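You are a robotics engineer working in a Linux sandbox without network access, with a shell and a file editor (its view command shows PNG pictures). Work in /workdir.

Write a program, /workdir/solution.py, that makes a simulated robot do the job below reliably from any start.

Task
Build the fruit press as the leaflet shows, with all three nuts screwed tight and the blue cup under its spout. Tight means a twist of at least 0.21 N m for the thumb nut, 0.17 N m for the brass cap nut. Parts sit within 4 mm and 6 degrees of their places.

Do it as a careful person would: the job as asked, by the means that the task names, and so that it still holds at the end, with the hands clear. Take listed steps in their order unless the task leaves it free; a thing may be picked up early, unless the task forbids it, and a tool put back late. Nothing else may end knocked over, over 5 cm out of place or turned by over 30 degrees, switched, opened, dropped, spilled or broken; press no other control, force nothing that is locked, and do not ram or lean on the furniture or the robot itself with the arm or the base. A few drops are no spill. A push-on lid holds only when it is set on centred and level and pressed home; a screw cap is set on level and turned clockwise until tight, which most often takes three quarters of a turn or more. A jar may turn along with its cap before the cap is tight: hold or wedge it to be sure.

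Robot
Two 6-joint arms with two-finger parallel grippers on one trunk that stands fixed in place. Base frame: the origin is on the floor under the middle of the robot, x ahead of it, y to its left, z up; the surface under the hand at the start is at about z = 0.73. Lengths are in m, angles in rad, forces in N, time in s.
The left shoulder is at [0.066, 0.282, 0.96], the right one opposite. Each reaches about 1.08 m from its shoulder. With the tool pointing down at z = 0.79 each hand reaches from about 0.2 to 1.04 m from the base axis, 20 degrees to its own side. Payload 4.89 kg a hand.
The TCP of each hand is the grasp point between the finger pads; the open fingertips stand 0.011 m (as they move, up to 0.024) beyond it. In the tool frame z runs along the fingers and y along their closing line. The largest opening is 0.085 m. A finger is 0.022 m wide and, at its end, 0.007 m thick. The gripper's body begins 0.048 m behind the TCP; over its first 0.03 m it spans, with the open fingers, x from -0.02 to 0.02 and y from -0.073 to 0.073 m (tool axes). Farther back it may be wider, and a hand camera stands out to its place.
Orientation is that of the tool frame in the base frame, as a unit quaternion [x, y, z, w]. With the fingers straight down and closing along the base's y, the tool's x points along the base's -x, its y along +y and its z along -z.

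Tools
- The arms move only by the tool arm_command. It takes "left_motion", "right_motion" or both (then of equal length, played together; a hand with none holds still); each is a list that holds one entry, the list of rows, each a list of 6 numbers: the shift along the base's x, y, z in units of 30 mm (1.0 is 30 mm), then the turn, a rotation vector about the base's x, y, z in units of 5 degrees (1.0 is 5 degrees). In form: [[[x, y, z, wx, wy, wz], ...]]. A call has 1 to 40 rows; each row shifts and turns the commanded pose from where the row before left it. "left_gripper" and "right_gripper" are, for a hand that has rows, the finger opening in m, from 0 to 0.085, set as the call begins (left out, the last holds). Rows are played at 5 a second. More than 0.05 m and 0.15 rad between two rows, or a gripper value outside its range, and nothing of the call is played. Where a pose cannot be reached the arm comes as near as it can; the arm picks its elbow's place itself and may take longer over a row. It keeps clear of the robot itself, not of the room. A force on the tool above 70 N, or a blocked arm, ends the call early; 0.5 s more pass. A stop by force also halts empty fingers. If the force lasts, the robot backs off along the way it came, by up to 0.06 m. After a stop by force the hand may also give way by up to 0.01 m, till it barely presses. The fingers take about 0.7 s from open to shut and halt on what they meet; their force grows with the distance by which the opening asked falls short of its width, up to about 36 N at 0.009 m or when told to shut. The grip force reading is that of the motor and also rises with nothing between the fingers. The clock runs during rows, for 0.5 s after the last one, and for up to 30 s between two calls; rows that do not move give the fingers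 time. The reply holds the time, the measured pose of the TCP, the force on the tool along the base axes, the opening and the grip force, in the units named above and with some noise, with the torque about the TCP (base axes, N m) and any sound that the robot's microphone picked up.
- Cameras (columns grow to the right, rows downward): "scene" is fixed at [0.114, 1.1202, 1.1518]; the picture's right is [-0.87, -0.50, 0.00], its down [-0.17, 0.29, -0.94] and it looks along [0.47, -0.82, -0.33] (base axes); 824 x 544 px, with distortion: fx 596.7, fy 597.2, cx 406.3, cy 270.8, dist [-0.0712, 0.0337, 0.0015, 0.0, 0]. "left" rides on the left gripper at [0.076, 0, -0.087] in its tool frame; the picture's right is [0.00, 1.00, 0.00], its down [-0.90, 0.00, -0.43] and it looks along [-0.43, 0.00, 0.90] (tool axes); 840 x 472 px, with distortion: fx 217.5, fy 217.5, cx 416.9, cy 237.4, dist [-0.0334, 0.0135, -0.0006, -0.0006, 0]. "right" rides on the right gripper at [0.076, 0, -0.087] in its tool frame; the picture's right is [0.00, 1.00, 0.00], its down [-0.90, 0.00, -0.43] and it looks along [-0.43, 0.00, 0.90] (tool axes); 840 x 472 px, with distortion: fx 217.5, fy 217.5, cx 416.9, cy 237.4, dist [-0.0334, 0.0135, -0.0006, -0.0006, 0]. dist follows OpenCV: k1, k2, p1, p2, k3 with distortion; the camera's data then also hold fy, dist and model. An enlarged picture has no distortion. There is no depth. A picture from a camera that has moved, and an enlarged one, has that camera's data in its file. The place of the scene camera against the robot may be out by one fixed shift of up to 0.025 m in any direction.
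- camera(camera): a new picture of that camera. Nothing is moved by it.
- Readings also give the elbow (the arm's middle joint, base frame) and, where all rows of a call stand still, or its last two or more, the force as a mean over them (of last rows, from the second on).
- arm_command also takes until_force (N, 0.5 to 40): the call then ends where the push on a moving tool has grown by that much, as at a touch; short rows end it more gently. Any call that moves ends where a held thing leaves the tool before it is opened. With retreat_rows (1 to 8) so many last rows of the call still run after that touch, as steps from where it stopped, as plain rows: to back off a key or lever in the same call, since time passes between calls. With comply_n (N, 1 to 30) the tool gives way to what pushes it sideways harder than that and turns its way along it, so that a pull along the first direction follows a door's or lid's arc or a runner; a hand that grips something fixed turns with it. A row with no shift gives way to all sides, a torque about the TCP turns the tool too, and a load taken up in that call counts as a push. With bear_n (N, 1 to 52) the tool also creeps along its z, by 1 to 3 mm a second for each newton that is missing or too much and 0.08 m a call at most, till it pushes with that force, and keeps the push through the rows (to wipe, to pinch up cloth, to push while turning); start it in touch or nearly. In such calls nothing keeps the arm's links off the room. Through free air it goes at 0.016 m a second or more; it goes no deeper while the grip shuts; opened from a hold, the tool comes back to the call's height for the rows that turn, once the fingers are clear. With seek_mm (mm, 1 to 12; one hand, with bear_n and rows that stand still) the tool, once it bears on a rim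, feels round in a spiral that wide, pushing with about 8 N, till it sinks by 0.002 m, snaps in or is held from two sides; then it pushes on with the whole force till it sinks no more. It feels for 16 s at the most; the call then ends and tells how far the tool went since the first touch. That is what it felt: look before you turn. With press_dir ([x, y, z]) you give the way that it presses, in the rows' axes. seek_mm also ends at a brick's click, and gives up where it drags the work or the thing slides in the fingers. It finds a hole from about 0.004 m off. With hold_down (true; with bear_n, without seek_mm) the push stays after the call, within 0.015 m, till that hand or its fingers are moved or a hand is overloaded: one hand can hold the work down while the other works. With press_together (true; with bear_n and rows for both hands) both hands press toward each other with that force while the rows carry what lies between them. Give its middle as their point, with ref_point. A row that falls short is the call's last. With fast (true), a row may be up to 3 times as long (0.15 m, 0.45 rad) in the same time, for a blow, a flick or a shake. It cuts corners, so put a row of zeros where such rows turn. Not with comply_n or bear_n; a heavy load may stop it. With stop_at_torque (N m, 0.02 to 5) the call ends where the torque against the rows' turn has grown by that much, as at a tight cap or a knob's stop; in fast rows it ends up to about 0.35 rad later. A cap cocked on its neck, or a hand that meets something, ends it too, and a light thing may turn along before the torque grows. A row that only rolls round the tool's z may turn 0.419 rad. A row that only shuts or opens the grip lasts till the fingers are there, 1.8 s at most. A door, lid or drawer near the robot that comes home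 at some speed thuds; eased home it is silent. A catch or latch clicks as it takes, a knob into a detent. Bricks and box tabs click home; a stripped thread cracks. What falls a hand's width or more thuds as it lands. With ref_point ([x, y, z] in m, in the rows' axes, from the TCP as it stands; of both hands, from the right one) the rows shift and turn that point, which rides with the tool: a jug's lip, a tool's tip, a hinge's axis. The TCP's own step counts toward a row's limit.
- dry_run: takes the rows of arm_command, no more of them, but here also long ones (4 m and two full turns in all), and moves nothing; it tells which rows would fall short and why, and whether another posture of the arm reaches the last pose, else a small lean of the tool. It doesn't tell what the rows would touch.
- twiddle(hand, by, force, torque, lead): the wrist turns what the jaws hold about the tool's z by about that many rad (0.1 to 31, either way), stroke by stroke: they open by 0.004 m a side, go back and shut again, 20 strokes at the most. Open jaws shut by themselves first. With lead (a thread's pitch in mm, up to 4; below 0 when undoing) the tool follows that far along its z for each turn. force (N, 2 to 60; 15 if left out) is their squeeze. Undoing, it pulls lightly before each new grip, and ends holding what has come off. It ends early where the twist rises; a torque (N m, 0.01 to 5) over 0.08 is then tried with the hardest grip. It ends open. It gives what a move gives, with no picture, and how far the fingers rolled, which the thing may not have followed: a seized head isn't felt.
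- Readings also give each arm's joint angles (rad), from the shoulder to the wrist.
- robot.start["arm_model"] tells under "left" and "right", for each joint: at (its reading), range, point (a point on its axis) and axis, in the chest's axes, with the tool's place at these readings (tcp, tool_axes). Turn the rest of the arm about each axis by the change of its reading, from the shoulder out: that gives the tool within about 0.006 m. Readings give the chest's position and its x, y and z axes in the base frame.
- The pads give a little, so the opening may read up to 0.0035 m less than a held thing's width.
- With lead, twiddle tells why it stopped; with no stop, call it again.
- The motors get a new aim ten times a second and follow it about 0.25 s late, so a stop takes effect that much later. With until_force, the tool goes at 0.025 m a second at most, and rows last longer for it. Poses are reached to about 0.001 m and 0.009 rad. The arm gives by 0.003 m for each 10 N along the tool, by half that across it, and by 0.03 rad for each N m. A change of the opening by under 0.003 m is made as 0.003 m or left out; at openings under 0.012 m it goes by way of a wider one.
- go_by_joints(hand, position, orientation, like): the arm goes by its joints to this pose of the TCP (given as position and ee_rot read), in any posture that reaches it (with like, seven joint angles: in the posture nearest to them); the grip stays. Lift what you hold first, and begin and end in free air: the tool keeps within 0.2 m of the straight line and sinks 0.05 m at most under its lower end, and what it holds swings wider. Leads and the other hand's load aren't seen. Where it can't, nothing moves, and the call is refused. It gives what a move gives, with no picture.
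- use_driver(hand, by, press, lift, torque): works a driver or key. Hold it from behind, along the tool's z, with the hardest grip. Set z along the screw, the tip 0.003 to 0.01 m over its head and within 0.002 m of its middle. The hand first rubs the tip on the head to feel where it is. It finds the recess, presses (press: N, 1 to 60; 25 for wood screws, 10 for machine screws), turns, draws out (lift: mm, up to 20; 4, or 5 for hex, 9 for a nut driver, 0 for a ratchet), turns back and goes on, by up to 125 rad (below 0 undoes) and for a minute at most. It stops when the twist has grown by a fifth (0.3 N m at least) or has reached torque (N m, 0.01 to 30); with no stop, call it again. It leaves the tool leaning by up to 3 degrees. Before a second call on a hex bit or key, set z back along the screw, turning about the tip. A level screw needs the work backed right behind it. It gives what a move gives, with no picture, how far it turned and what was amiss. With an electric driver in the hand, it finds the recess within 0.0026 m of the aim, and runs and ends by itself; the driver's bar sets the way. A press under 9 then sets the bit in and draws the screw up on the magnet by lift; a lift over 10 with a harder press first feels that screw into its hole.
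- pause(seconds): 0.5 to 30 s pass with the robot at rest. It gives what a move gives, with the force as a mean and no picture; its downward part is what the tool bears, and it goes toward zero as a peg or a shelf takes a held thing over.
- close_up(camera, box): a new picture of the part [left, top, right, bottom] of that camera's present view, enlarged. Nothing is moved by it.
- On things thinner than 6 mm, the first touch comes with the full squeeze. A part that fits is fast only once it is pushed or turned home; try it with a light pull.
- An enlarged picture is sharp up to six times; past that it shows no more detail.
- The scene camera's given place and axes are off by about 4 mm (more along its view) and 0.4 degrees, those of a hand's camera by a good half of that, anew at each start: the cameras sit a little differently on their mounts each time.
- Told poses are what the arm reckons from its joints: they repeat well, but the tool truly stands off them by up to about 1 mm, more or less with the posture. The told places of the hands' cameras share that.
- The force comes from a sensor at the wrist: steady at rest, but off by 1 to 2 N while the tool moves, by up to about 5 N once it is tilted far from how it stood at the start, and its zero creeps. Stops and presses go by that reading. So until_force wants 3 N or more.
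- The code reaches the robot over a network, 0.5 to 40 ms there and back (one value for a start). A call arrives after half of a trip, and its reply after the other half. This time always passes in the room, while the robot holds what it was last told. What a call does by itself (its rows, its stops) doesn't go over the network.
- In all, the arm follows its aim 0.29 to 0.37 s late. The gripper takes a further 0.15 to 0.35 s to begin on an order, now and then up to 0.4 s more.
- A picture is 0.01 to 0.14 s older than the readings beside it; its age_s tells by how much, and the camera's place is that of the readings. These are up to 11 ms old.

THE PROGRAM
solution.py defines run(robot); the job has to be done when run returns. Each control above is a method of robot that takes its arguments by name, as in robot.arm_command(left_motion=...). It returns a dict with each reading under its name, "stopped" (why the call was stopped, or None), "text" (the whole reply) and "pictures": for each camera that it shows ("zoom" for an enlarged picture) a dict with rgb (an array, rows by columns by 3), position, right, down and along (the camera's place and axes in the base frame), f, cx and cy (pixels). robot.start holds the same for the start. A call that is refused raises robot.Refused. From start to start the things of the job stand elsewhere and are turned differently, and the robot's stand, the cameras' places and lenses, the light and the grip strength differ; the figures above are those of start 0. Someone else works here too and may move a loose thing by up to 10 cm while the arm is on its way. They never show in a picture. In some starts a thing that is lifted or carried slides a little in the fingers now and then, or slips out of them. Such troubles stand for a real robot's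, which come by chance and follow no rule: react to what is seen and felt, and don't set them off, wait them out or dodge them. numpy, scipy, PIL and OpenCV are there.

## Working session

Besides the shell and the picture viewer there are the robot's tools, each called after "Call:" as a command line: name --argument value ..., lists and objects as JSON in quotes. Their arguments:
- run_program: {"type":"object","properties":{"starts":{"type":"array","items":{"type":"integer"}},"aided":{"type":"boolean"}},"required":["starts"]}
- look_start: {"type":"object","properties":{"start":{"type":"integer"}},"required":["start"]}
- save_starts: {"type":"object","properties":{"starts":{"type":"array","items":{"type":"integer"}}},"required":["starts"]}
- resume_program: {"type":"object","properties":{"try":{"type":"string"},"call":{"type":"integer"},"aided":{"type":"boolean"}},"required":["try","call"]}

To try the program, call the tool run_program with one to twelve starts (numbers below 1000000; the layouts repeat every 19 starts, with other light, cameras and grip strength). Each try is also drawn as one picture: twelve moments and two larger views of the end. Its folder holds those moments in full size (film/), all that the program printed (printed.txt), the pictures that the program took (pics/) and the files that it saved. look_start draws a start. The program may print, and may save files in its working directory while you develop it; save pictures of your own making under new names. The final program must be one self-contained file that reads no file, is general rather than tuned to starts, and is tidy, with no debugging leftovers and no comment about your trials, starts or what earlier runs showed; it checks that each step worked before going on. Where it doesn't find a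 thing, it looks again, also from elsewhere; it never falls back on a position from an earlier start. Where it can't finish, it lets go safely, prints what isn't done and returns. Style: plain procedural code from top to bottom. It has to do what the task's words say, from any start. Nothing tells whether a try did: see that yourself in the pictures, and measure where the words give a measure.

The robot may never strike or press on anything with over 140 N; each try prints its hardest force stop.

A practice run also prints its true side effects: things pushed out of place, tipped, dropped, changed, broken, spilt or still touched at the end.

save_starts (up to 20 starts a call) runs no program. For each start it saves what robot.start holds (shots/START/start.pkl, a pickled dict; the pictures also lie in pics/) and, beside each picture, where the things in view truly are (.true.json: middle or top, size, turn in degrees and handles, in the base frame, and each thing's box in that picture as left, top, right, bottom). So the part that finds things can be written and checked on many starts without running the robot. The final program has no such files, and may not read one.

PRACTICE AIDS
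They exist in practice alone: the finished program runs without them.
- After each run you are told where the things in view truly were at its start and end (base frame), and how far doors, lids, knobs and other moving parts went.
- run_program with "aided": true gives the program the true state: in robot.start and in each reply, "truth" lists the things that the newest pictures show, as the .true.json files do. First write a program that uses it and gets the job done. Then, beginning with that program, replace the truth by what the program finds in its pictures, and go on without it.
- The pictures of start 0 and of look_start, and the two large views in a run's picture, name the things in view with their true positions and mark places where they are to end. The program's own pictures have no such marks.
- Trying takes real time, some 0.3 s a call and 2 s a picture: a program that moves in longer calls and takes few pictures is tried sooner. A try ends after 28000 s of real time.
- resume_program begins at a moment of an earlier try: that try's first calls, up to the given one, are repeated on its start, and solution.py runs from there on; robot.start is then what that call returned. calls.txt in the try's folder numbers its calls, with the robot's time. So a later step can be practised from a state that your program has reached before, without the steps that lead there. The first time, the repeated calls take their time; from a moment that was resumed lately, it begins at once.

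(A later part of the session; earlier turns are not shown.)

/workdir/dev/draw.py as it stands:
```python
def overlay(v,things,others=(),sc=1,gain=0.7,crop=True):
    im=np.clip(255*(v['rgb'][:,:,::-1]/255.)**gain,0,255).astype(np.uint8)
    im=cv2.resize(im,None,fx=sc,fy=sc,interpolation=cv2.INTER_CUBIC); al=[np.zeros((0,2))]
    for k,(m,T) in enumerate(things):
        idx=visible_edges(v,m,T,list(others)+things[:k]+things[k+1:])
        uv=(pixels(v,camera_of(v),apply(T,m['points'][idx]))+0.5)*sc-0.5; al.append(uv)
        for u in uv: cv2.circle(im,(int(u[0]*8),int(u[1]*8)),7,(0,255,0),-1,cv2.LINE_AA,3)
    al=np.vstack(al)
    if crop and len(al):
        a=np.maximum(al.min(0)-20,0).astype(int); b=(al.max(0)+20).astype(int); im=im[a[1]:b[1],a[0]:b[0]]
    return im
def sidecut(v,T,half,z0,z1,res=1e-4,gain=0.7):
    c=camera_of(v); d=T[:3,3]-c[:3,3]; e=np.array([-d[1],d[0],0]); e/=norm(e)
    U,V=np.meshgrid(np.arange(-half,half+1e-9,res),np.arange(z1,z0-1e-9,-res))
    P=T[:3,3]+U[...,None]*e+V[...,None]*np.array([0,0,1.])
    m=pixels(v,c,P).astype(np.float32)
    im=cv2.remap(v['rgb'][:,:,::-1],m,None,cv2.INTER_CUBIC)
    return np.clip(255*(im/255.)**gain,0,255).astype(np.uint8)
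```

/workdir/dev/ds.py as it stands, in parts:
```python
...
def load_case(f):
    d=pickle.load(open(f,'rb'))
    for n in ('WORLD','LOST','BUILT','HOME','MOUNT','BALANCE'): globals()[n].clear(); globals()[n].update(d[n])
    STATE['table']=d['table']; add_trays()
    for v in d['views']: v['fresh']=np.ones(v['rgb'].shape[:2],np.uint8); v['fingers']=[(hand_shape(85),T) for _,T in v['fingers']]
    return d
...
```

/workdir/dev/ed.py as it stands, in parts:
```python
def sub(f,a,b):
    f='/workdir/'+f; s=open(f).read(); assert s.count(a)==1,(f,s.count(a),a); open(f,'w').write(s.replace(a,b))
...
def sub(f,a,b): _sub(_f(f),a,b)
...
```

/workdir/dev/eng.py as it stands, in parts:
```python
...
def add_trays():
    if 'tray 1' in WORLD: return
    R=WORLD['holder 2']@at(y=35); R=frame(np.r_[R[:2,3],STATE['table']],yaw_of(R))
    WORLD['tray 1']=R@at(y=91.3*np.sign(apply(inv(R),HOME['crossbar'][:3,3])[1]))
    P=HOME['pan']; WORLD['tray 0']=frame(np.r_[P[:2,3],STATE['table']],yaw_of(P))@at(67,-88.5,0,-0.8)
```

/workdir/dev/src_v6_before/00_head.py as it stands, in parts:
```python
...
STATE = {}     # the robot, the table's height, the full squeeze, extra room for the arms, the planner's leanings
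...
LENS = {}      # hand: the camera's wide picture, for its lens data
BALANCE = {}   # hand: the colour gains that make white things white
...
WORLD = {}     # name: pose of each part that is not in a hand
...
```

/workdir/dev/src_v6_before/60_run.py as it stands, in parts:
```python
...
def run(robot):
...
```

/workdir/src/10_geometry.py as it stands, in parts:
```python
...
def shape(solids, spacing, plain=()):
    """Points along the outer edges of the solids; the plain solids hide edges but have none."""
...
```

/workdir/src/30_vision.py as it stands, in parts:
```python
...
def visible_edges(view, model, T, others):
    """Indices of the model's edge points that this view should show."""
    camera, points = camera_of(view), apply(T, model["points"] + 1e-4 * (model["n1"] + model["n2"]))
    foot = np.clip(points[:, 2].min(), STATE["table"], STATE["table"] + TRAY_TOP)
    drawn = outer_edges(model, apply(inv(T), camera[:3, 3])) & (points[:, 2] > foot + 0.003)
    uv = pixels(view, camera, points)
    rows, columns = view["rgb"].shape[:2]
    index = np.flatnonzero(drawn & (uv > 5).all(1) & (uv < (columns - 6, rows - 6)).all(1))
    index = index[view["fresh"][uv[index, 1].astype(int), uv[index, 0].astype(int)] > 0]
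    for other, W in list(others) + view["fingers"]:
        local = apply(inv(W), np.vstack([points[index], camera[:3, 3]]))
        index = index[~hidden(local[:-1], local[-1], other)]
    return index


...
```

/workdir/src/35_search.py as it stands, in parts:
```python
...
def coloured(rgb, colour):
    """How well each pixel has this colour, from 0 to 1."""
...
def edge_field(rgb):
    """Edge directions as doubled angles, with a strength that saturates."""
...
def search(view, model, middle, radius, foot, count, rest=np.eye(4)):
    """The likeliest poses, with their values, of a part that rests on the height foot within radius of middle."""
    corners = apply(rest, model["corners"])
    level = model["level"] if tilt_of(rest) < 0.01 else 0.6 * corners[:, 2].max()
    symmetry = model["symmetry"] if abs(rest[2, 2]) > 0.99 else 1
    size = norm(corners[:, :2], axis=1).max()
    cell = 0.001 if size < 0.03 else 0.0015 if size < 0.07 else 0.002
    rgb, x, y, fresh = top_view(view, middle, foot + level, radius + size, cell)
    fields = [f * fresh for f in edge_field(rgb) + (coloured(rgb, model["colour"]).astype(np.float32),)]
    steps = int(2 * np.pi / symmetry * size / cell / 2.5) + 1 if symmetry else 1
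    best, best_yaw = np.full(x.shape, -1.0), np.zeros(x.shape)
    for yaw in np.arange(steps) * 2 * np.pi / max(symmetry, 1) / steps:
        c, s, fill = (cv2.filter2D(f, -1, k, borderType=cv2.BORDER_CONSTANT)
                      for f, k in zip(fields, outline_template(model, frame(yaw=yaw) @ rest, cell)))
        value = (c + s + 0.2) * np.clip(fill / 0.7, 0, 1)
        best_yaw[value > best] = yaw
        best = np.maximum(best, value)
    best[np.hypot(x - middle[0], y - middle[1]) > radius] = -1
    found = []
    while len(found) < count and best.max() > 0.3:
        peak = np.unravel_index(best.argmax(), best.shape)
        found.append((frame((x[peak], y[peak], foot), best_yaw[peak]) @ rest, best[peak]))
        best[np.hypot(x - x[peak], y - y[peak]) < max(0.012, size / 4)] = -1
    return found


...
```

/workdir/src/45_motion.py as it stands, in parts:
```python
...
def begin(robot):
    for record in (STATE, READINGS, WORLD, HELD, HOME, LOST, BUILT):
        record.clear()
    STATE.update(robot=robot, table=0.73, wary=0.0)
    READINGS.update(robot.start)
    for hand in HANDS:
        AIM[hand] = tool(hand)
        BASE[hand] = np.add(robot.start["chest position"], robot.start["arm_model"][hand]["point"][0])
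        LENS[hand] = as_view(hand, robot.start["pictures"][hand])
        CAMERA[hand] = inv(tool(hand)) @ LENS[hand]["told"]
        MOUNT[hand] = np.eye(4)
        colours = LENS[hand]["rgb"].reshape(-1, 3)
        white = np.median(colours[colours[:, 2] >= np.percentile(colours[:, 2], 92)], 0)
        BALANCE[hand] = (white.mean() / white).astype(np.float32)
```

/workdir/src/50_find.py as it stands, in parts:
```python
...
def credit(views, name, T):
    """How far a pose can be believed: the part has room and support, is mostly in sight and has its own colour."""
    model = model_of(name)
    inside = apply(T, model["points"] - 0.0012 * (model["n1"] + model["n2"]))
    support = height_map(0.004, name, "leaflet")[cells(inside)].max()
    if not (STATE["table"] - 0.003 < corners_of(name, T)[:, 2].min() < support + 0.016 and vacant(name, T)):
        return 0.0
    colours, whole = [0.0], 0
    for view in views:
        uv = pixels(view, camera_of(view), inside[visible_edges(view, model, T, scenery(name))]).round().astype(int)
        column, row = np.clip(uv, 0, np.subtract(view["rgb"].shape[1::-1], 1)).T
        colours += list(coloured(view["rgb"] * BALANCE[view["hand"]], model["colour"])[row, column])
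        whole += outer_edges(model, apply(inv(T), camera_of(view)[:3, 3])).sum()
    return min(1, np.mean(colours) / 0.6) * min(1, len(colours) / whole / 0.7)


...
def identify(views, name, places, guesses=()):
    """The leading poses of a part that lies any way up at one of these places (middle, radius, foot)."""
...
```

```bash
cd /workdir; cat src/60_run.py; cat dev/x_steps.py dev/hooks.py dev/eng.py dev/ds.py
```

```text
# ---------------------------------------------------------------- the leaflet's steps

def leaflet_steps():
    """(kind, what it sits on, its place there, its equal turns, the height in mm over which it is guided)"""
    slots = (90, 54, 126, 18, 162, 198, 342, 234, 306, 270)
    return [("cup", "stand", at(y=-CUP_OUT, degrees=90), 2, 0),
            ("pan", "stand", at(z=PLATE_TOP), 1, 10.5),
            ("floor", "pan", at(z=PAN_FLOOR), 1, 9),
            *[("stave", "floor", at(degrees=a - 90) @ at(y=SLOT_RADIUS, z=SLOT_FLOOR), 2, 17) for a in slots],
            ("hoop", "stand", at(z=PLATE_TOP + PAN_FLOOR + HOOP_SEAT), 10, 17),
            ("plunger", "stand", at(z=PLATE_TOP + PAN_FLOOR + FLOOR_TOP), 24, 76),
            ("crossbar", "stand", at(z=POST_TOP), 2, 32),
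            *[("thumb nut", "crossbar", at(x=x, z=20.3), 24, 12) for x in (-POST_X, POST_X)],
            ("handwheel", "crossbar", at(z=72.5), 4, 28),
            ("cap nut", "crossbar", at(z=88), 24, 11)]


def choose(names, goals, entry):
    """The easiest way to bring one of these parts to a goal: (hand, part, pose, grip, the goal's index) or None."""
    ways = []
    for hand in HANDS:
        for name in names:
            way = plan(hand, name, WORLD[name], goals, entry)
            if way:
                ways.append((way[0] - SIDE[hand] * STATE["leftward"], hand, name, *way[1:]))
                break
    return min(ways, key=lambda way: way[0])[1:] if ways else None


def prepare(kind, goals, entry):
    """Chooses the part to take next, as choose does, after standing it up or handing it over if it needs that."""
    for _ in range(6):
        names = sorted((name for name in WORLD if kind_of(name) == kind and name not in BUILT), key=lambda name: (
            not raised(WORLD[name]), fallen(name), norm(WORLD[name][:3, 3] - BASE["left"])))
        choice = not fallen(names[0]) and choose([name for name in names if not fallen(name)], goals, entry)
        if choice:
            return choice
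        tilted = [name for name in names if kind in ACROSS and tilt_of(WORLD[name]) > 0.15]
        if tilted:
            set_upright(tilted[0])
        else:
            hand_over(names[0], goals, entry)
    raise Setback(f"the {kind} is still out of reach")


def install(kind, support, place, count, entry):
    """Brings one part of this kind to its place. A hoop that binds on the staves is never lifted: they would follow."""
    places = [place @ turn for turn in turns(count)]
    goals = [WORLD[support] @ place for place in places]
    if kind == "hoop" and misfit(kind, WORLD[kind], goals[0]) < NEARLY:
        hand, name, k = hand_near(goals[0][:2, 3]), kind, 0
        look_over(hand, goals[0][:2, 3], 0.07, 0.27)
    else:
        hand, name, source, grip, k = prepare(kind, goals, entry / 1000)
        note("==", name, hand, "call", _N[0], "rolls", posture(hand, source @ grip)[1], posture(hand, goals[k] @ grip)[1])
        pick(hand, name, source, grip)
        rise(hand, 0.03, 0.008)
        set_on(hand, support, places[k], entry / 1000)
        if kind not in THREADS:
            let_go(hand)
    (screw if kind in THREADS else settle)(hand, name, WORLD[support] @ places[k])
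    WORLD[name] = WORLD[name] @ inv(turns(count)[k])
    BUILT[name] = support


def check_cup():
    """Looks whether the cup still stands under the spout, and else brings it back in from the front."""
    goals = [WORLD["stand"] @ at(y=-CUP_OUT, degrees=a) for a in (90, 270)]
    view = look_over("left", goals[0][:2, 3], 0.03, 0.2)
    T, quality = refit([view], model_of("cup"), goals[0], ROUGH, scenery("cup"))
    note("  cup", _mm(goals[0], T), quality)
    keep("cup", [view], [(model_of("cup"), T)], scenery("cup"))
    if quality > FOUND and apart(T, goals[0]) < 0.003:
        return
    BUILT.pop("cup", None)
    lose("cup")
    tidy_up()
    hand, _, T, grip, k = prepare("cup", goals, 0)
    pick(hand, "cup", T, grip)
    rise(hand, 0.007, 0.005)
    goal = shifted(goals[k] @ inv(HELD[hand][1]), dz=0.01)
    if apart(T, goals[k]) > 0.04:
        travel(hand, shifted(goal, *WORLD["stand"][:2, 1] * -0.045))
    glide(hand, goal, 0.005, until_force=5)
    lower(hand, goals[k], 0)
    let_go(hand)
    settle(hand, "cup", goals[k])


def persist(action, *arguments):
    """Tries an action until it works, in the later tries with other wrist rolls and the other hand first."""
    for roll, leftward in ((0, 2), (0, 2), (1.3, 2), (0, -20), (-1.3, 20), (0, 2), (1.3, -20), (0, 2)):
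        STATE.update(roll=roll, leftward=leftward)
        try:
            tidy_up()
            action(*arguments)
            return True
        except Exception as setback:
            print(f"Setback: {setback}.")
            note("SETBACK", setback if isinstance(setback, Setback) else "BUG " + _tb.format_exc(), "call", _N[0])
    return False


def withdraw(hand):
    """Lets go of what is still held, where something bears it, and takes the hand away."""
    for action in (put_back, put_down_here, park):
        try:
            if hand in HELD or action is park:
                action(hand)
        except Exception as setback:
            print(f"Setback: {setback}.")


def run(robot):
    begin(robot)
    jobs = [("finding the parts", survey), ("clearing the cup's place", clear_cup_place),
            *[(f"fitting the {step[0]}", install, *step) for step in leaflet_steps()], ("checking the cup", check_cup)]
    while jobs and persist(*jobs[0][1:]):
        jobs.pop(0)
    for hand in HANDS:
        withdraw(hand)
    print("Not done: " + ", ".join(job[0] for job in jobs) if jobs else "The press is built.")

_RECORDS = ('READINGS', 'AIM', 'BASE', 'LENS', 'BALANCE', 'CAMERA', 'MOUNT', 'WORLD', 'HELD', 'HOME', 'LOST', 'BUILT')
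def _save(k):
    d = {n: globals()[n] for n in _RECORDS if n != 'READINGS'}; d['LENS'] = {h: strip(v) for h, v in LENS.items()}
    d['STATE'] = {a: b for a, b in STATE.items() if a != 'robot'}; d['N'] = _N[0]
    _pk.dump(d, open('state%s.pkl' % (k if isinstance(k, str) else '%02d' % k), 'wb'))
    if not isinstance(k, str): note('STEP', k, 'after call', _N[0], 'real', round(_time.time() - _T0))
_note = note
def note(*a):
    _note(*a)
    if a and isinstance(a[0], str) and a[0] == 'SETBACK': _save('S%d' % _N[0])
def run(robot):
    cfg = _json.load(open('/workdir/dev/cfg.json')); first = 0
    try:
        if 'arm_model' in robot.start and robot.start['time'] < 0.1:
            begin(robot); assert persist(survey)
            for n, T in WORLD.items():
                if 'holder' not in n and n[:5] != 'stave': note(n, np.round(T[:3, 3], 4).tolist(), np.degrees(yaw_of(T)))
            note('table', STATE['table'] * 1000, *[_mm(np.eye(4), MOUNT[h]) for h in HANDS])
            _save('C'); assert persist(clear_cup_place)
        else:
            first = cfg['first']; d = _pk.load(open('/workdir/runs/%s/state%s.pkl' % (cfg['from'], cfg.get('state', '%02d' % first)), 'rb'))
            for n in _RECORDS[1:-1]: globals()[n].update(d.get(n, {}))
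            BUILT.update(d['BUILT'] if isinstance(d['BUILT'], dict) else {n: {'pan': 'stand', 'cup': 'stand', 'floor': 'pan', 'crossbar': 'stand'}.get(n, 'floor' if kind_of(n) in ('stave', 'hoop', 'plunger') else 'crossbar') for n in d['BUILT']}); STATE.update(dict(wary=0.0, leftward=2), **d['STATE'], robot=robot); READINGS.update(robot.start); _N[0] = d['N']
            for h in HANDS:
                LENS[h].setdefault('fields', {})
                if norm((AIM[h] - tool(h))[:3, 3]) > 0.0015: AIM[h] = tool(h)
        exec(cfg.get('pre', ''), globals()); k = first - 1
        for k, step in list(enumerate(leaflet_steps()))[first:cfg['last'] + 1]:
            _save(k)
            if not persist(install, *step):
                note('GIVEUP', k, step[0]); print('GIVEUP', k)
                for hand in HANDS: withdraw(hand)
                return
        _save(k + 1)
        if cfg['last'] >= 19:
            note('DONE', persist(check_cup))
            for hand in HANDS: withdraw(hand)
        if cfg.get('post'): exec(open('/workdir/dev/' + cfg['post']).read(), globals())
    except Exception:
        note('FAIL', _tb.format_exc())


# ================= dev hooks
import pickle as _pk, time as _time, os as _os, json as _json, traceback as _tb
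_LOG = open('log.txt', 'w', buffering=1)
_N = [0]
_T0 = _time.time()
def note(*a):
    if a and isinstance(a[0], str) and a[0] == '  identified':
        a = a[:-1]
    t = ' '.join(str(np.round(x, 2) if isinstance(x, (float, np.floating, np.ndarray)) else x) for x in a)
    _LOG.write(' ' + t.strip() if t.startswith('      resid') else '\n' + t); _LOG.flush()
def _mm(A, B):
    return '[%.1f %.1f %.1f | %.1f %.1f %.1f]' % tuple(np.r_[(B - A)[:3, 3] * 1000, np.degrees(turn_between(A, B))])
_call = call
def call(control, **a):
    r = _call(control, **a); _N[0] += 1
    if control not in ('close_up', 'camera'):
        h = a.get('hand') or ('left' if 'left_motion' in a else 'right')
        o = {k: (round(v, 4) if isinstance(v, float) else v) for k, v in a.items() if 'motion' not in k}
        note('    #%d %.0fs %s %s n=%d' % (_N[0], r['time'], control[:3], h[0], len(a.get(h + '_motion', [[]])[0])), o or '', r[h + '_position'], 'F', r[h + '_wrist_force'], 'w', str(r[h + '_width']), str(r[h + '_gripper_force']), (r['stopped'] or '').replace('the force on the tool changed by as much as was asked', 'TOUCH').split('; the commanded')[0][:260],
             *[l for l in r['text'].split('\n') if 'sound' in l or 'hear' in l or (control == 'twiddle' and not l.startswith(('left_', 'right_', 'chest', 'time', 'left j', 'right j')))])
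    return r
exec(open('/workdir/dev/draw.py').read())
def keep(tag, views, things, others=()):
    _os.makedirs('ov', exist_ok=True)
    for k, v in enumerate(views):
        cv2.imwrite('ov/%04d_%s_%d.jpg' % (_N[0], tag.replace(' ', ''), k), overlay(v, list(things), others, crop=False), [1, 85])
def strip(v):
    return dict(v, blurred={}, fields={})

_identify = identify
def identify(views, name, places, guesses=()):
    t0 = _time.time(); res = _identify(views, name, places, guesses)
    _pk.dump(dict(name=name, places=places, guesses=list(guesses), views=[strip(x) for x in views], WORLD=dict(WORLD), LOST=dict(LOST), BUILT=dict(BUILT), HOME=dict(HOME), MOUNT=dict(MOUNT), BALANCE=dict(BALANCE), table=STATE['table'], truth=READINGS.get('truth'), res=res), open('id%04d.pkl' % _N[0], 'wb'))
    return res
import sys; sys.path.insert(0,'/workdir/dev')
from tools import *
for f in sorted(glob.glob('/workdir/src/[0-8]*.py')): exec(compile(open(f).read(),f,'exec'))
STATE.update(table=0.73,roll=0.0,leftward=2,wary=0.0)
BALANCE.update(left=np.ones(3,"f"),right=np.ones(3,"f"))
MOUNT.update({'left':np.eye(4),'right':np.eye(4)})
def note(*a): print(*a)
def mkview(p,hand=None):
    v=dict(p); T=np.eye(4); T[:3,:3]=Rotation.from_matrix(np.c_[p['right'],p['down'],p['along']]).as_matrix(); T[:3,3]=p['position']
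    v['told']=T; v['blurred']={}; v['fields']={}; v['fingers']=[]; v['fresh']=np.ones(v['rgb'].shape[:2],np.uint8)
    if hand: v['hand']=hand
    return v
exec(open('/workdir/dev/draw.py').read())
def restore(run,k):
    d=pickle.load(open(glob.glob('/workdir/runs/%03d_*'%run)[0]+'/state%02d.pkl'%k,'rb'))
    for n in ('AIM','BASE','LENS','BALANCE','CAMERA','MOUNT','WORLD','HELD','HOME','LOST'): globals()[n].clear(); globals()[n].update(d.get(n,{}))
    BUILT.clear(); BUILT.update(d['BUILT'] if isinstance(d['BUILT'],dict) else {n:'' for n in d['BUILT']}); STATE.update(d['STATE']); return d
def pview(run,n,hand='left',width=85):
    v=mkview(load(glob.glob('/workdir/runs/%03d_*'%run)[0]+'/pics/%03d_zoom.png'%n),hand)
    v['fingers']=[(hand_shape(width),v['told']@inv(CAMERA[hand]))]; return v
def _mm(A, B):
    return '[%.1f %.1f %.1f | %.1f %.1f %.1f]' % tuple(np.r_[(B - A)[:3, 3] * 1000, np.degrees(turn_between(A, B))])
def rdir(run): return glob.glob('/workdir/runs/%s*'%run)[0]
def restore(run,k):
    d=pickle.load(open(rdir(run)+'/state%s.pkl'%(k if isinstance(k,str) else '%02d'%k),'rb'))
    for n in ('AIM','BASE','LENS','BALANCE','CAMERA','MOUNT','WORLD','HELD','HOME','LOST'): globals()[n].clear(); globals()[n].update(d.get(n,{}))
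    BUILT.clear(); BUILT.update(d['BUILT'] if isinstance(d['BUILT'],dict) else {n:'' for n in d['BUILT']}); STATE.update(d['STATE']); return d
def pview(run,n,hand='left',width=85):
    v=mkview(load(rdir(run)+'/pics/%03d_zoom.png'%n),hand)
    v['fingers']=[(hand_shape(width),v['told']@inv(CAMERA[hand]))]; return v
def mm(A,B): return _mm(A,B)
def keep(*a): pass
_N=[0]
import traceback as _tb
def cview(run,n,hand='left',width=85):
    calls=[int(l.split()[0]) for l in open(rdir(run)+'/calls.txt') if 'close_up' in l]
    files=sorted(glob.glob(rdir(run)+'/pics/*_zoom.png'),key=lambda f:int(f.split('/')[-1].split('_')[0]))
    calls=calls[-len(files):] if run[:3] not in ('036',) and len(calls)>len(files) and 'ALL' not in globals() else calls
    return pview(run,int(files[calls.index(n)].split('/')[-1].split('_')[0]),hand,width)
def add_trays():
    if 'tray 1' in WORLD: return
    R=WORLD['holder 2']@at(y=35); R=frame(np.r_[R[:2,3],STATE['table']],yaw_of(R))
    WORLD['tray 1']=R@at(y=91.3*np.sign(apply(inv(R),HOME['crossbar'][:3,3])[1]))
    P=HOME['pan']; WORLD['tray 0']=frame(np.r_[P[:2,3],STATE['table']],yaw_of(P))@at(67,-88.5,0,-0.8)
from eng import *
def load_case(f):
    d=pickle.load(open(f,'rb'))
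    for n in ('WORLD','LOST','BUILT','HOME','MOUNT','BALANCE'): globals()[n].clear(); globals()[n].update(d[n])
    STATE['table']=d['table']; add_trays()
    for v in d['views']: v['fresh']=np.ones(v['rgb'].shape[:2],np.uint8); v['fingers']=[(hand_shape(85),T) for _,T in v['fingers']]
    return d
NAMES={'stave':'stave','hoop':'hoop','pan':'pan','floor':'floor','plunger':'plunger','cup':'cup'}
def true_of(d):
    k=kind_of(d['name'])
    if k not in NAMES or not d['truth']: return []
    known=[corners_of(n,T).mean(0) for n,T in d['WORLD'].items() if kind_of(n)==k]
    return [t for t in d['truth'] if k in t['name'] and 'holder' not in t['name'] and all(norm(t['centre']-m)>0.008 for m in known)]
if __name__=='__main__':
  for f in sorted(glob.glob('/workdir/runs/053_*/id*.pkl')):
    d=load_case(f)
    if kind_of(d['name'])!='stave': continue
    ts=true_of(d); q,T=d['res'][0] if d['res'] else (0,np.eye(4))
    print(f[14:],'wide' if not d['guesses'] else 'clos','q%.2f'%q,[(t['centre'],t['tilt'],'off %.0f'%(1000*norm(apply(T,(0,0,.044))-t['centre'])),'d %.0f'%(1000*norm(d['places'][0][0]-t['centre'][:2]))) for t in ts])
```

```bash
cd /workdir/dev; cat t_id2.py t_id3.py t_lean.py t_id.py ed.py; ls /workdir/runs/053_*/id*.pkl | wc -l
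```

```text
from ds import *
import time
for f in sys.argv[1:]:
    d=load_case('/workdir/runs/053_start%s/id%04d.pkl'%(f.split('/')[0],int(f.split('/')[1]))); ts=true_of(d); t0=time.time(); name=d['name']
    res=identify(d['views'],name,d['places'],d['guesses'])
    print(f,name,'old %.2f'%d['res'][0][0],' | '.join('%.2f t%.0f off%.0f'%(q,np.degrees(tilt_of(T)),1000*min(norm(corners_of(name,T).mean(0)-t['centre']) for t in ts)) for q,T in res),'%.0fs'%(time.time()-t0),flush=True)
from ds import *
from mont import mont
import time, cProfile
d=load_case('/workdir/runs/053_start82/id0192.pkl'); name=d['name']; m=model_of(name); views=d['views']; oth=scenery(name)
t=true_of(d)[0]
best=[]
for yaw in (0,180):
    T=frame(t['centre'],np.radians(t['yaw']+yaw))@twist((0,0,0,np.radians(34),0,0))@at(z=-44)
    T,q=polish(views,m,T,oth,(0.7,0.4)); best.append((q,T)); print(q,credit(views,name,T),np.degrees(tilt_of(T)),[round(score([v],m,T,oth),2) for v in views])
T=max(best,key=lambda b:b[0])[1]
mont([overlay(v,[(m,T)],oth,sc=3) for v in views],3)
t0=time.time(); tumble(views,m,T,oth); print('tumble',time.time()-t0)
t0=time.time(); polish(views,m,T,oth,[0]); print('polish',time.time()-t0)
t0=time.time(); search(views[0],m,T[:2,3],0.15,0.735,8,rests_of(name)[1]); print('search',time.time()-t0)
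cProfile.run('[polish(views,m,T,oth,[0]) for _ in range(10)]',sort='tottime')
t0=time.time(); V=[without_known(v,oth) for v in views]; print('mask',time.time()-t0)
mont([(overlay(v,[],crop=False)*(0.3+0.7*v['fresh'][...,None])).astype(np.uint8) for v in V[::2]],2)
from eng import *
import time
restore('044_start73','S306'); name='stave 3'; spot=LOST[name]; print(spot)
views=[cview('044_start73',n) for n in (309,311,313)]
model=model_of(name); truth=np.array([0.539,-0.026,0.787])
mid=lambda T: apply(T,model['corners'].mean(0))
for tilt in (0,20,30,45,60,90):
    for rest in resting(name,tilt):
        t0=time.time(); m=search(views[0],model,truth[:2],0.034,STATE['table']+TRAY_TOP,3,rest)
        print(tilt,'%.1fs'%(time.time()-t0),' '.join('%.2f@%.0f'%(v,norm(mid(T)-truth)*1000) for T,v in m))
        for T,v in m:
            if norm(mid(T)-truth)<0.06:
                t0=time.time(); F,q=tumble(views,model,T,scenery(name)); print('    ->',(mid(F)*1000).round(),'t%.0f'%np.degrees(tilt_of(F)),'%.2f'%q,'%.2f'%credit(views,name,F),'%.1fs'%(time.time()-t0))
from t_drop import *
idx=[int(a) for a in sys.argv[2:]] or range(len(FILES))
if sys.argv[1] in '01' and len(sys.argv)==2: idx=idx[int(sys.argv[1])::2]
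for i in idx:
    d=case(i); views=[dict(v,fields={}) for v in d['views']]; t0=time.time(); name=d['name']
    st=WORLD["stand"][:2,3]; res=identify(views,name,[(d["spot"],0.15,TRAY_TOP)]+[(st,0.12,0.07)]*int(norm(d["spot"]-st)<0.2))
    s='%d %s %.0fs '%(i,name,time.time()-t0)
    for q,T in res[:3]: s+=' | %.2f %s t%.0f'%(q,((apply(T,model_of(name)['corners'].mean(0))-np.r_[d['spot'],STATE['table']])*1000).round().astype(int),np.degrees(tilt_of(T)))
    print(s,flush=True)
    pickle.dump(res,open('/tmp/id%d.pkl'%i,'wb'))
def sub(f,a,b):
    f='/workdir/'+f; s=open(f).read(); assert s.count(a)==1,(f,s.count(a),a); open(f,'w').write(s.replace(a,b))
def cut(f,start,end,new):
    f='/workdir/'+f; s=open(f).read(); i=s.index(start); j=s.index(end,i+1) if end else len(s); open(f,'w').write(s[:i]+new+s[j:])
import glob as _g
_sub,_cut=sub,cut
def _f(f): return f if '/' in f else 'src/'+_g.glob('/workdir/src/'+f+'*')[0].split('/')[-1]
def sub(f,a,b): _sub(_f(f),a,b)
def cut(f,s,e,n): _cut(_f(f),s,e,n)
184
```

```bash
cd /workdir/dev; python - <<'E'
from ed import *
sub('30_vision','foot = np.clip(points[:, 2].min(), STATE','foot = np.clip(points[:, 2].min(initial=1), STATE')
sub('35_search',"fields = [f * fresh for f in edge_field(rgb) + (coloured(rgb, model[\"colour\"]).astype(np.float32),)]","fields = [field * fresh for field in edge_field(rgb)] + [coloured(rgb, model[\"colour\"]).astype(np.float32)]")
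sub('dev/eng.py',"STATE.update(table=0.73,roll=0.0,leftward=2,wary=0.0)","STATE.update(table=0.73,roll=0.0,leftward=2,wary=0.0,margin=0.002,dice=np.random.default_rng(0))")
sub('45_motion',"STATE.update(robot=robot, table=0.73, wary=0.0)","STATE.update(robot=robot, table=0.73, wary=0.0, margin=0.002, dice=np.random.default_rng(0))")
sub('dev/x_steps.py',"dict(wary=0.0, leftward=2)","dict(wary=0.0, leftward=2, margin=0.002, dice=np.random.default_rng(0))")
sub('dev/x_steps.py',"LENS[h].setdefault('fields', {})","LENS[h].setdefault('fields', {}); LENS[h].setdefault('fresh', np.ones(LENS[h]['rgb'].shape[:2], np.uint8))")
sub('dev/x_steps.py',"        exec(cfg.get('pre', '')","        if 'tray 1' not in WORLD: add_trays()\n        exec(cfg.get('pre', '')")
s=open('eng.py').read(); open('x_steps.py','a').write('\n'+s[s.index('def add_trays'):])
E
python t_id3.py 2>&1 | grep -v '^$' | head -30
```

```text
0.5057329418934988 1 33.85958589585707 [np.float64(0.44), np.float64(0.48), np.float64(0.57)]
0.25978569991695044 0.919104991394148 74.06928012882216 [np.float64(0.19), np.float64(0.34), np.float64(0.26)]
tumble 0.41034388542175293
polish 0.057229042053222656
search 0.7528138160705566
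         576123 function calls (575853 primitive calls) in 0.762 seconds
   Ordered by: internal time
   ncalls  tottime  percall  cumtime  percall filename:lineno(function)
    38430    0.155    0.000    0.155    0.000 {method 'reduce' of 'numpy.ufunc' objects}
     5400    0.064    0.000    0.146    0.000 10_geometry.py:120(near_sight_lines)
      120    0.063    0.001    0.127    0.001 30_vision.py:60(edge_candidates)
     4200    0.054    0.000    0.403    0.000 10_geometry.py:127(hidden)
      120    0.035    0.000    0.551    0.005 30_vision.py:34(visible_edges)
     9970    0.032    0.000    0.076    0.000 _linalg.py:2623(norm)
     4220    0.030    0.000    0.044    0.000 _index_tricks_impl.py:344(__getitem__)
     4980    0.025    0.000    0.026    0.000 10_geometry.py:27(apply)
     4200    0.024    0.000    0.166    0.000 10_geometry.py:92(ball_round)
     4770    0.024    0.000    0.054    0.000 _linalg.py:557(inv)
      360    0.018    0.000    0.018    0.000 {remap}
      900    0.012    0.000    0.018    0.000 30_vision.py:12(pixels)
       30    0.012    0.000    0.024    0.001 30_vision.py:93(solve_edges)
     5520    0.010    0.000    0.010    0.000 _methods.py:98(_clip)
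       10    0.009    0.001    0.757    0.076 30_vision.py:105(fit_all)
     4080    0.009    0.000    0.020    0.000 shape_base.py:220(vstack)
    45780    0.007    0.000    0.007    0.000 {built-in method builtins.isinstance}
     5520    0.007    0.000    0.023    0.000 numeric.py:680(flatnonzero)
     4080    0.007    0.000    0.010    0.000 shape_base.py:80(atleast_2d)
      120    0.007    0.000    0.037    0.000 30_vision.py:24(outer_edges)
    12550    0.006    0.000    0.037    0.000 _methods.py:49(_sum)
    11160    0.006    0.000    0.026    0.000 fromnumeric.py:51(_wrapfunc)
```

View /workdir/m.png

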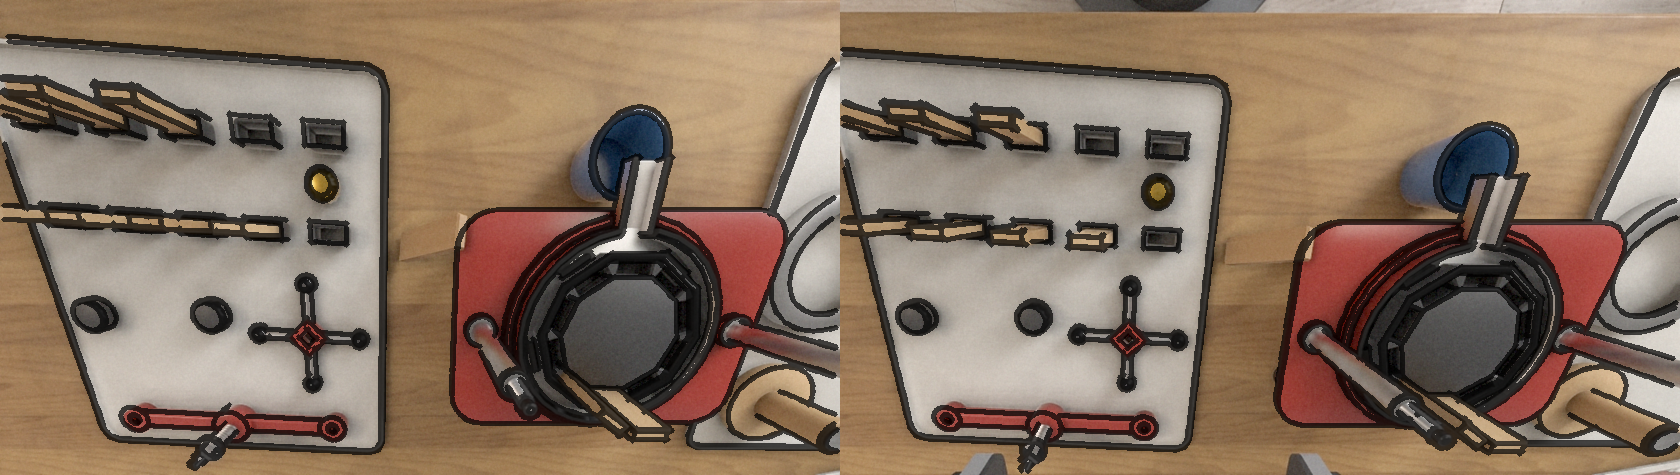

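```bash
cd /workdir/dev; (python t_id2.py 80/185 82/192 86/293 > /tmp/a.txt 2>&1 &  python t_id2.py 89/278 92/406 90/138 > /tmp/b.txt 2>&1; wait); cat /tmp/a.txt /tmp/b.txt
```

```text
80/185 stave 7 old 0.49 0.38 t91 off4 | 0.37 t89 off4 124s
82/192 stave 4 old 0.48 0.49 t34 off1 | 0.41 t45 off6 118s
86/293 stave 5 old 0.36 0.30 t15 off237 | 0.26 t18 off320 | 0.00 t98 off262 117s
89/278 stave 2 old 0.40 0.67 t4 off2 | 0.00 t85 off90 137s
92/406 stave 0 old 0.54 0.52 t7 off6 | 0.19 t32 off7 105s
90/138 stave 9 old 0.49 0.41 t25 off792 | 0.32 t10 off790 | 0.00 t90 off820 130s
```

```bash
cd /workdir/dev; python ds.py 2>&1 | grep -E "start(86|90)" | cut -c1-220 | head -60
```

```text
053_start86/id0125.pkl wide q0.76 [([0.451, -0.075, 0.747], 90, 'off 7', 'd 89')]
053_start86/id0133.pkl clos q0.76 [([0.451, -0.075, 0.747], 90, 'off 1', 'd 6')]
053_start86/id0293.pkl wide q0.36 [([0.514, 0.042, 0.742], 90, 'off 291', 'd 152')]
053_start86/id0299.pkl clos q0.37 [([0.514, 0.042, 0.742], 90, 'off 289', 'd 291')]
053_start86/id0306.pkl wide q0.68 [([0.514, 0.042, 0.742], 90, 'off 2', 'd 77')]
053_start86/id0313.pkl clos q0.51 [([0.514, 0.042, 0.742], 90, 'off 0', 'd 2')]
053_start86/id0363.pkl wide q0.76 [([0.4, 0.499, 0.779], 0, 'off 0', 'd 1')]
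053_start86/id0369.pkl clos q0.80 [([0.4, 0.499, 0.779], 0, 'off 0', 'd 0')]
053_start90/id0138.pkl wide q0.49 [([0.336, 0.011, 0.004], 90, 'off 835', 'd 182')]
053_start90/id0144.pkl clos q0.33 [([0.336, 0.011, 0.004], 90, 'off 837', 'd 282')]
053_start90/id0151.pkl wide q0.36 [([0.336, 0.011, 0.004], 90, 'off 754', 'd 92')]
053_start90/id0158.pkl clos q0.09 [([0.336, 0.011, 0.004], 90, 'off 832', 'd 185')]
053_start90/id0164.pkl wide q0.53 [([0.336, 0.011, 0.004], 90, 'off 867', 'd 393')]
053_start90/id0170.pkl clos q0.30 [([0.336, 0.011, 0.004], 90, 'off 889', 'd 449')]
053_start90/id0176.pkl wide q0.00 [([0.336, 0.011, 0.004], 90, 'off 739', 'd 272')]
053_start90/id0182.pkl wide q0.00 [([0.336, 0.011, 0.004], 90, 'off 888', 'd 383')]
053_start90/id0189.pkl wide q0.46 [([0.336, 0.011, 0.004], 90, 'off 865', 'd 312')]
053_start90/id0195.pkl clos q0.39 [([0.336, 0.011, 0.004], 90, 'off 845', 'd 397')]
053_start90/id0347.pkl wide q0.78 [([0.336, 0.011, 0.004], 90, 'off 762', 'd 172'), ([0.494, 0.002, 0.75], 94, 'off 2', 'd 134')]
053_start90/id0353.pkl clos q0.78 [([0.336, 0.011, 0.004], 90, 'off 762', 'd 157'), ([0.494, 0.002, 0.75], 94, 'off 1', 'd 2')]
053_start90/id0421.pkl wide q0.72 [([0.336, 0.011, 0.004], 90, 'off 837', 'd 326'), ([0.65, 0.101, 0.774], 0, 'off 2', 'd 1')]
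053_start90/id0427.pkl clos q0.71 [([0.336, 0.011, 0.004], 90, 'off 836', 'd 326'), ([0.65, 0.101, 0.774], 0, 'off 0', 'd 2')]
```

```bash
cd /workdir/dev; cat > t_id4.py <<'E'
from ds import *
import cProfile,pstats
d=load_case('/workdir/runs/053_start82/id0192.pkl')
cProfile.run("res=identify(d['views'],d['name'],d['places'],d['guesses'])",'/tmp/prof'); print([round(q,2) for q,_ in res])
pstats.Stats('/tmp/prof').sort_stats('cumtime').print_stats(22)
E
python t_id4.py | grep -v '^$' | cut -c1-130
```

```text
[np.float64(0.49), np.float64(0.41)]
Sat Jan  2 04:41:32 2027    /tmp/prof
         46488675 function calls (46471992 primitive calls) in 140.968 seconds
   Ordered by: cumulative time
   List reduced from 256 to 22 due to restriction <22>
   ncalls  tottime  percall  cumtime  percall filename:lineno(function)
        1    0.000    0.000  140.968  140.968 {built-in method builtins.exec}
        1    0.000    0.000  140.968  140.968 <string>:1(<module>)
        1    0.028    0.028  140.967  140.967 /workdir/src/50_find.py:97(identify)
  1873/67    0.010    0.000   60.127    0.897 {built-in method builtins.sorted}
        3    0.000    0.000   60.126   20.042 /workdir/src/50_find.py:88(leaders)
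      784    0.005    0.000   60.125    0.077 /workdir/src/50_find.py:91(<genexpr>)
      781    6.057    0.008   60.120    0.077 /workdir/src/50_find.py:65(credit)
     1866    9.683    0.005   44.915    0.024 /workdir/src/35_search.py:4(coloured)
       63    1.395    0.022   39.090    0.620 /workdir/src/35_search.py:64(search)
  3085654   36.903    0.000   36.903    0.000 {method 'reduce' of 'numpy.ufunc' objects}
     8886    2.181    0.000   36.136    0.004 /workdir/src/30_vision.py:34(visible_edges)
      501    0.004    0.000   34.846    0.070 /workdir/src/35_search.py:124(polish)
15948/1071    0.009    0.000   34.717    0.032 {built-in method builtins.max}
     1056    0.004    0.000   34.714    0.033 /workdir/src/35_search.py:128(<genexpr>)
      552    0.008    0.000   34.710    0.063 /workdir/src/30_vision.py:146(fit)
      552    0.408    0.001   34.702    0.063 /workdir/src/30_vision.py:105(fit_all)
    15624    0.032    0.000   33.503    0.002 /workdir/src/35_search.py:76(<genexpr>)
    11718   33.471    0.003   33.471    0.003 {filter2D}
   767444    0.299    0.000   29.358    0.000 {method 'max' of 'numpy.ndarray' objects}
   313497    4.586    0.000   27.995    0.000 /workdir/src/10_geometry.py:127(hidden)
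   440701    4.678    0.000   10.444    0.000 /workdir/src/10_geometry.py:120(near_sight_lines)
```

```bash
cd /workdir/dev; python - <<'E'
from ed import *
sub('50_find','''        colours += list(coloured(view["rgb"] * BALANCE[view["hand"]], model["colour"])[row, column])
''','''        if name not in view["fields"]:
            view["fields"][name] = coloured(view["rgb"] * BALANCE[view["hand"]], model["colour"])
        colours += list(view["fields"][name][row, column])
''')
E
cat t_drop.py | head -30; ls /workdir/runs/038*/*.pkl | head -30
```

```text
import sys; sys.path.insert(0,'/workdir/dev')
from eng import *
import time
FILES=sorted(glob.glob('/workdir/runs/038*/drop*.pkl'))
def case(i):
    d=pickle.load(open(FILES[i],'rb'))
    WORLD.clear(); WORLD.update(d['WORLD']); MOUNT.update(d['MOUNT']); BALANCE.update(d['BALANCE']); STATE['table']=d['table']
    return d
def patch(v,spot,r=0.13,px=220):
    rgb,x,y,_=top_view(v,spot,STATE['table']+0.015,r,2*r/px)
    return np.ascontiguousarray(np.clip(255*(rgb[:,:,::-1].transpose(1,0,2)[::-1,::-1]/255)**0.8,0,255).astype(np.uint8))
if __name__=='__main__':
    ims=[]
    for i in range(len(FILES)):
        d=case(i); im=patch(d['views'][0],d['spot'],px=190); cv2.putText(im,'%d %s'%(i,d['name']),(2,12),0,0.45,(0,0,0),3); cv2.putText(im,'%d %s'%(i,d['name']),(2,12),0,0.45,(0,255,255),1); ims.append(im)
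    mont(ims,8)
/workdir/runs/038_start0/drop0.pkl
/workdir/runs/038_start0/drop1.pkl
/workdir/runs/038_start0/drop2.pkl
/workdir/runs/038_start0/drop3.pkl
/workdir/runs/038_start0/drop4.pkl
/workdir/runs/038_start0/drop5.pkl
/workdir/runs/038_start0/drop6.pkl
/workdir/runs/038_start1/drop0.pkl
/workdir/runs/038_start1/drop1.pkl
/workdir/runs/038_start1/drop2.pkl
/workdir/runs/038_start1/drop3.pkl
/workdir/runs/038_start1/drop4.pkl
/workdir/runs/038_start1/drop5.pkl
/workdir/runs/038_start1/drop6.pkl
/workdir/runs/038_start13/drop0.pkl
/workdir/runs/038_start13/drop1.pkl
/workdir/runs/038_start13/drop2.pkl
/workdir/runs/038_start13/drop3.pkl
/workdir/runs/038_start13/drop4.pkl
/workdir/runs/038_start13/drop5.pkl
/workdir/runs/038_start13/drop6.pkl
/workdir/runs/038_start17/drop0.pkl
/workdir/runs/038_start17/drop1.pkl
/workdir/runs/038_start17/drop2.pkl
/workdir/runs/038_start17/drop3.pkl
/workdir/runs/038_start17/drop6.pkl
/workdir/runs/038_start17/drop7.pkl
/workdir/runs/038_start26/drop0.pkl
/workdir/runs/038_start26/drop1.pkl
/workdir/runs/038_start26/drop2.pkl
```

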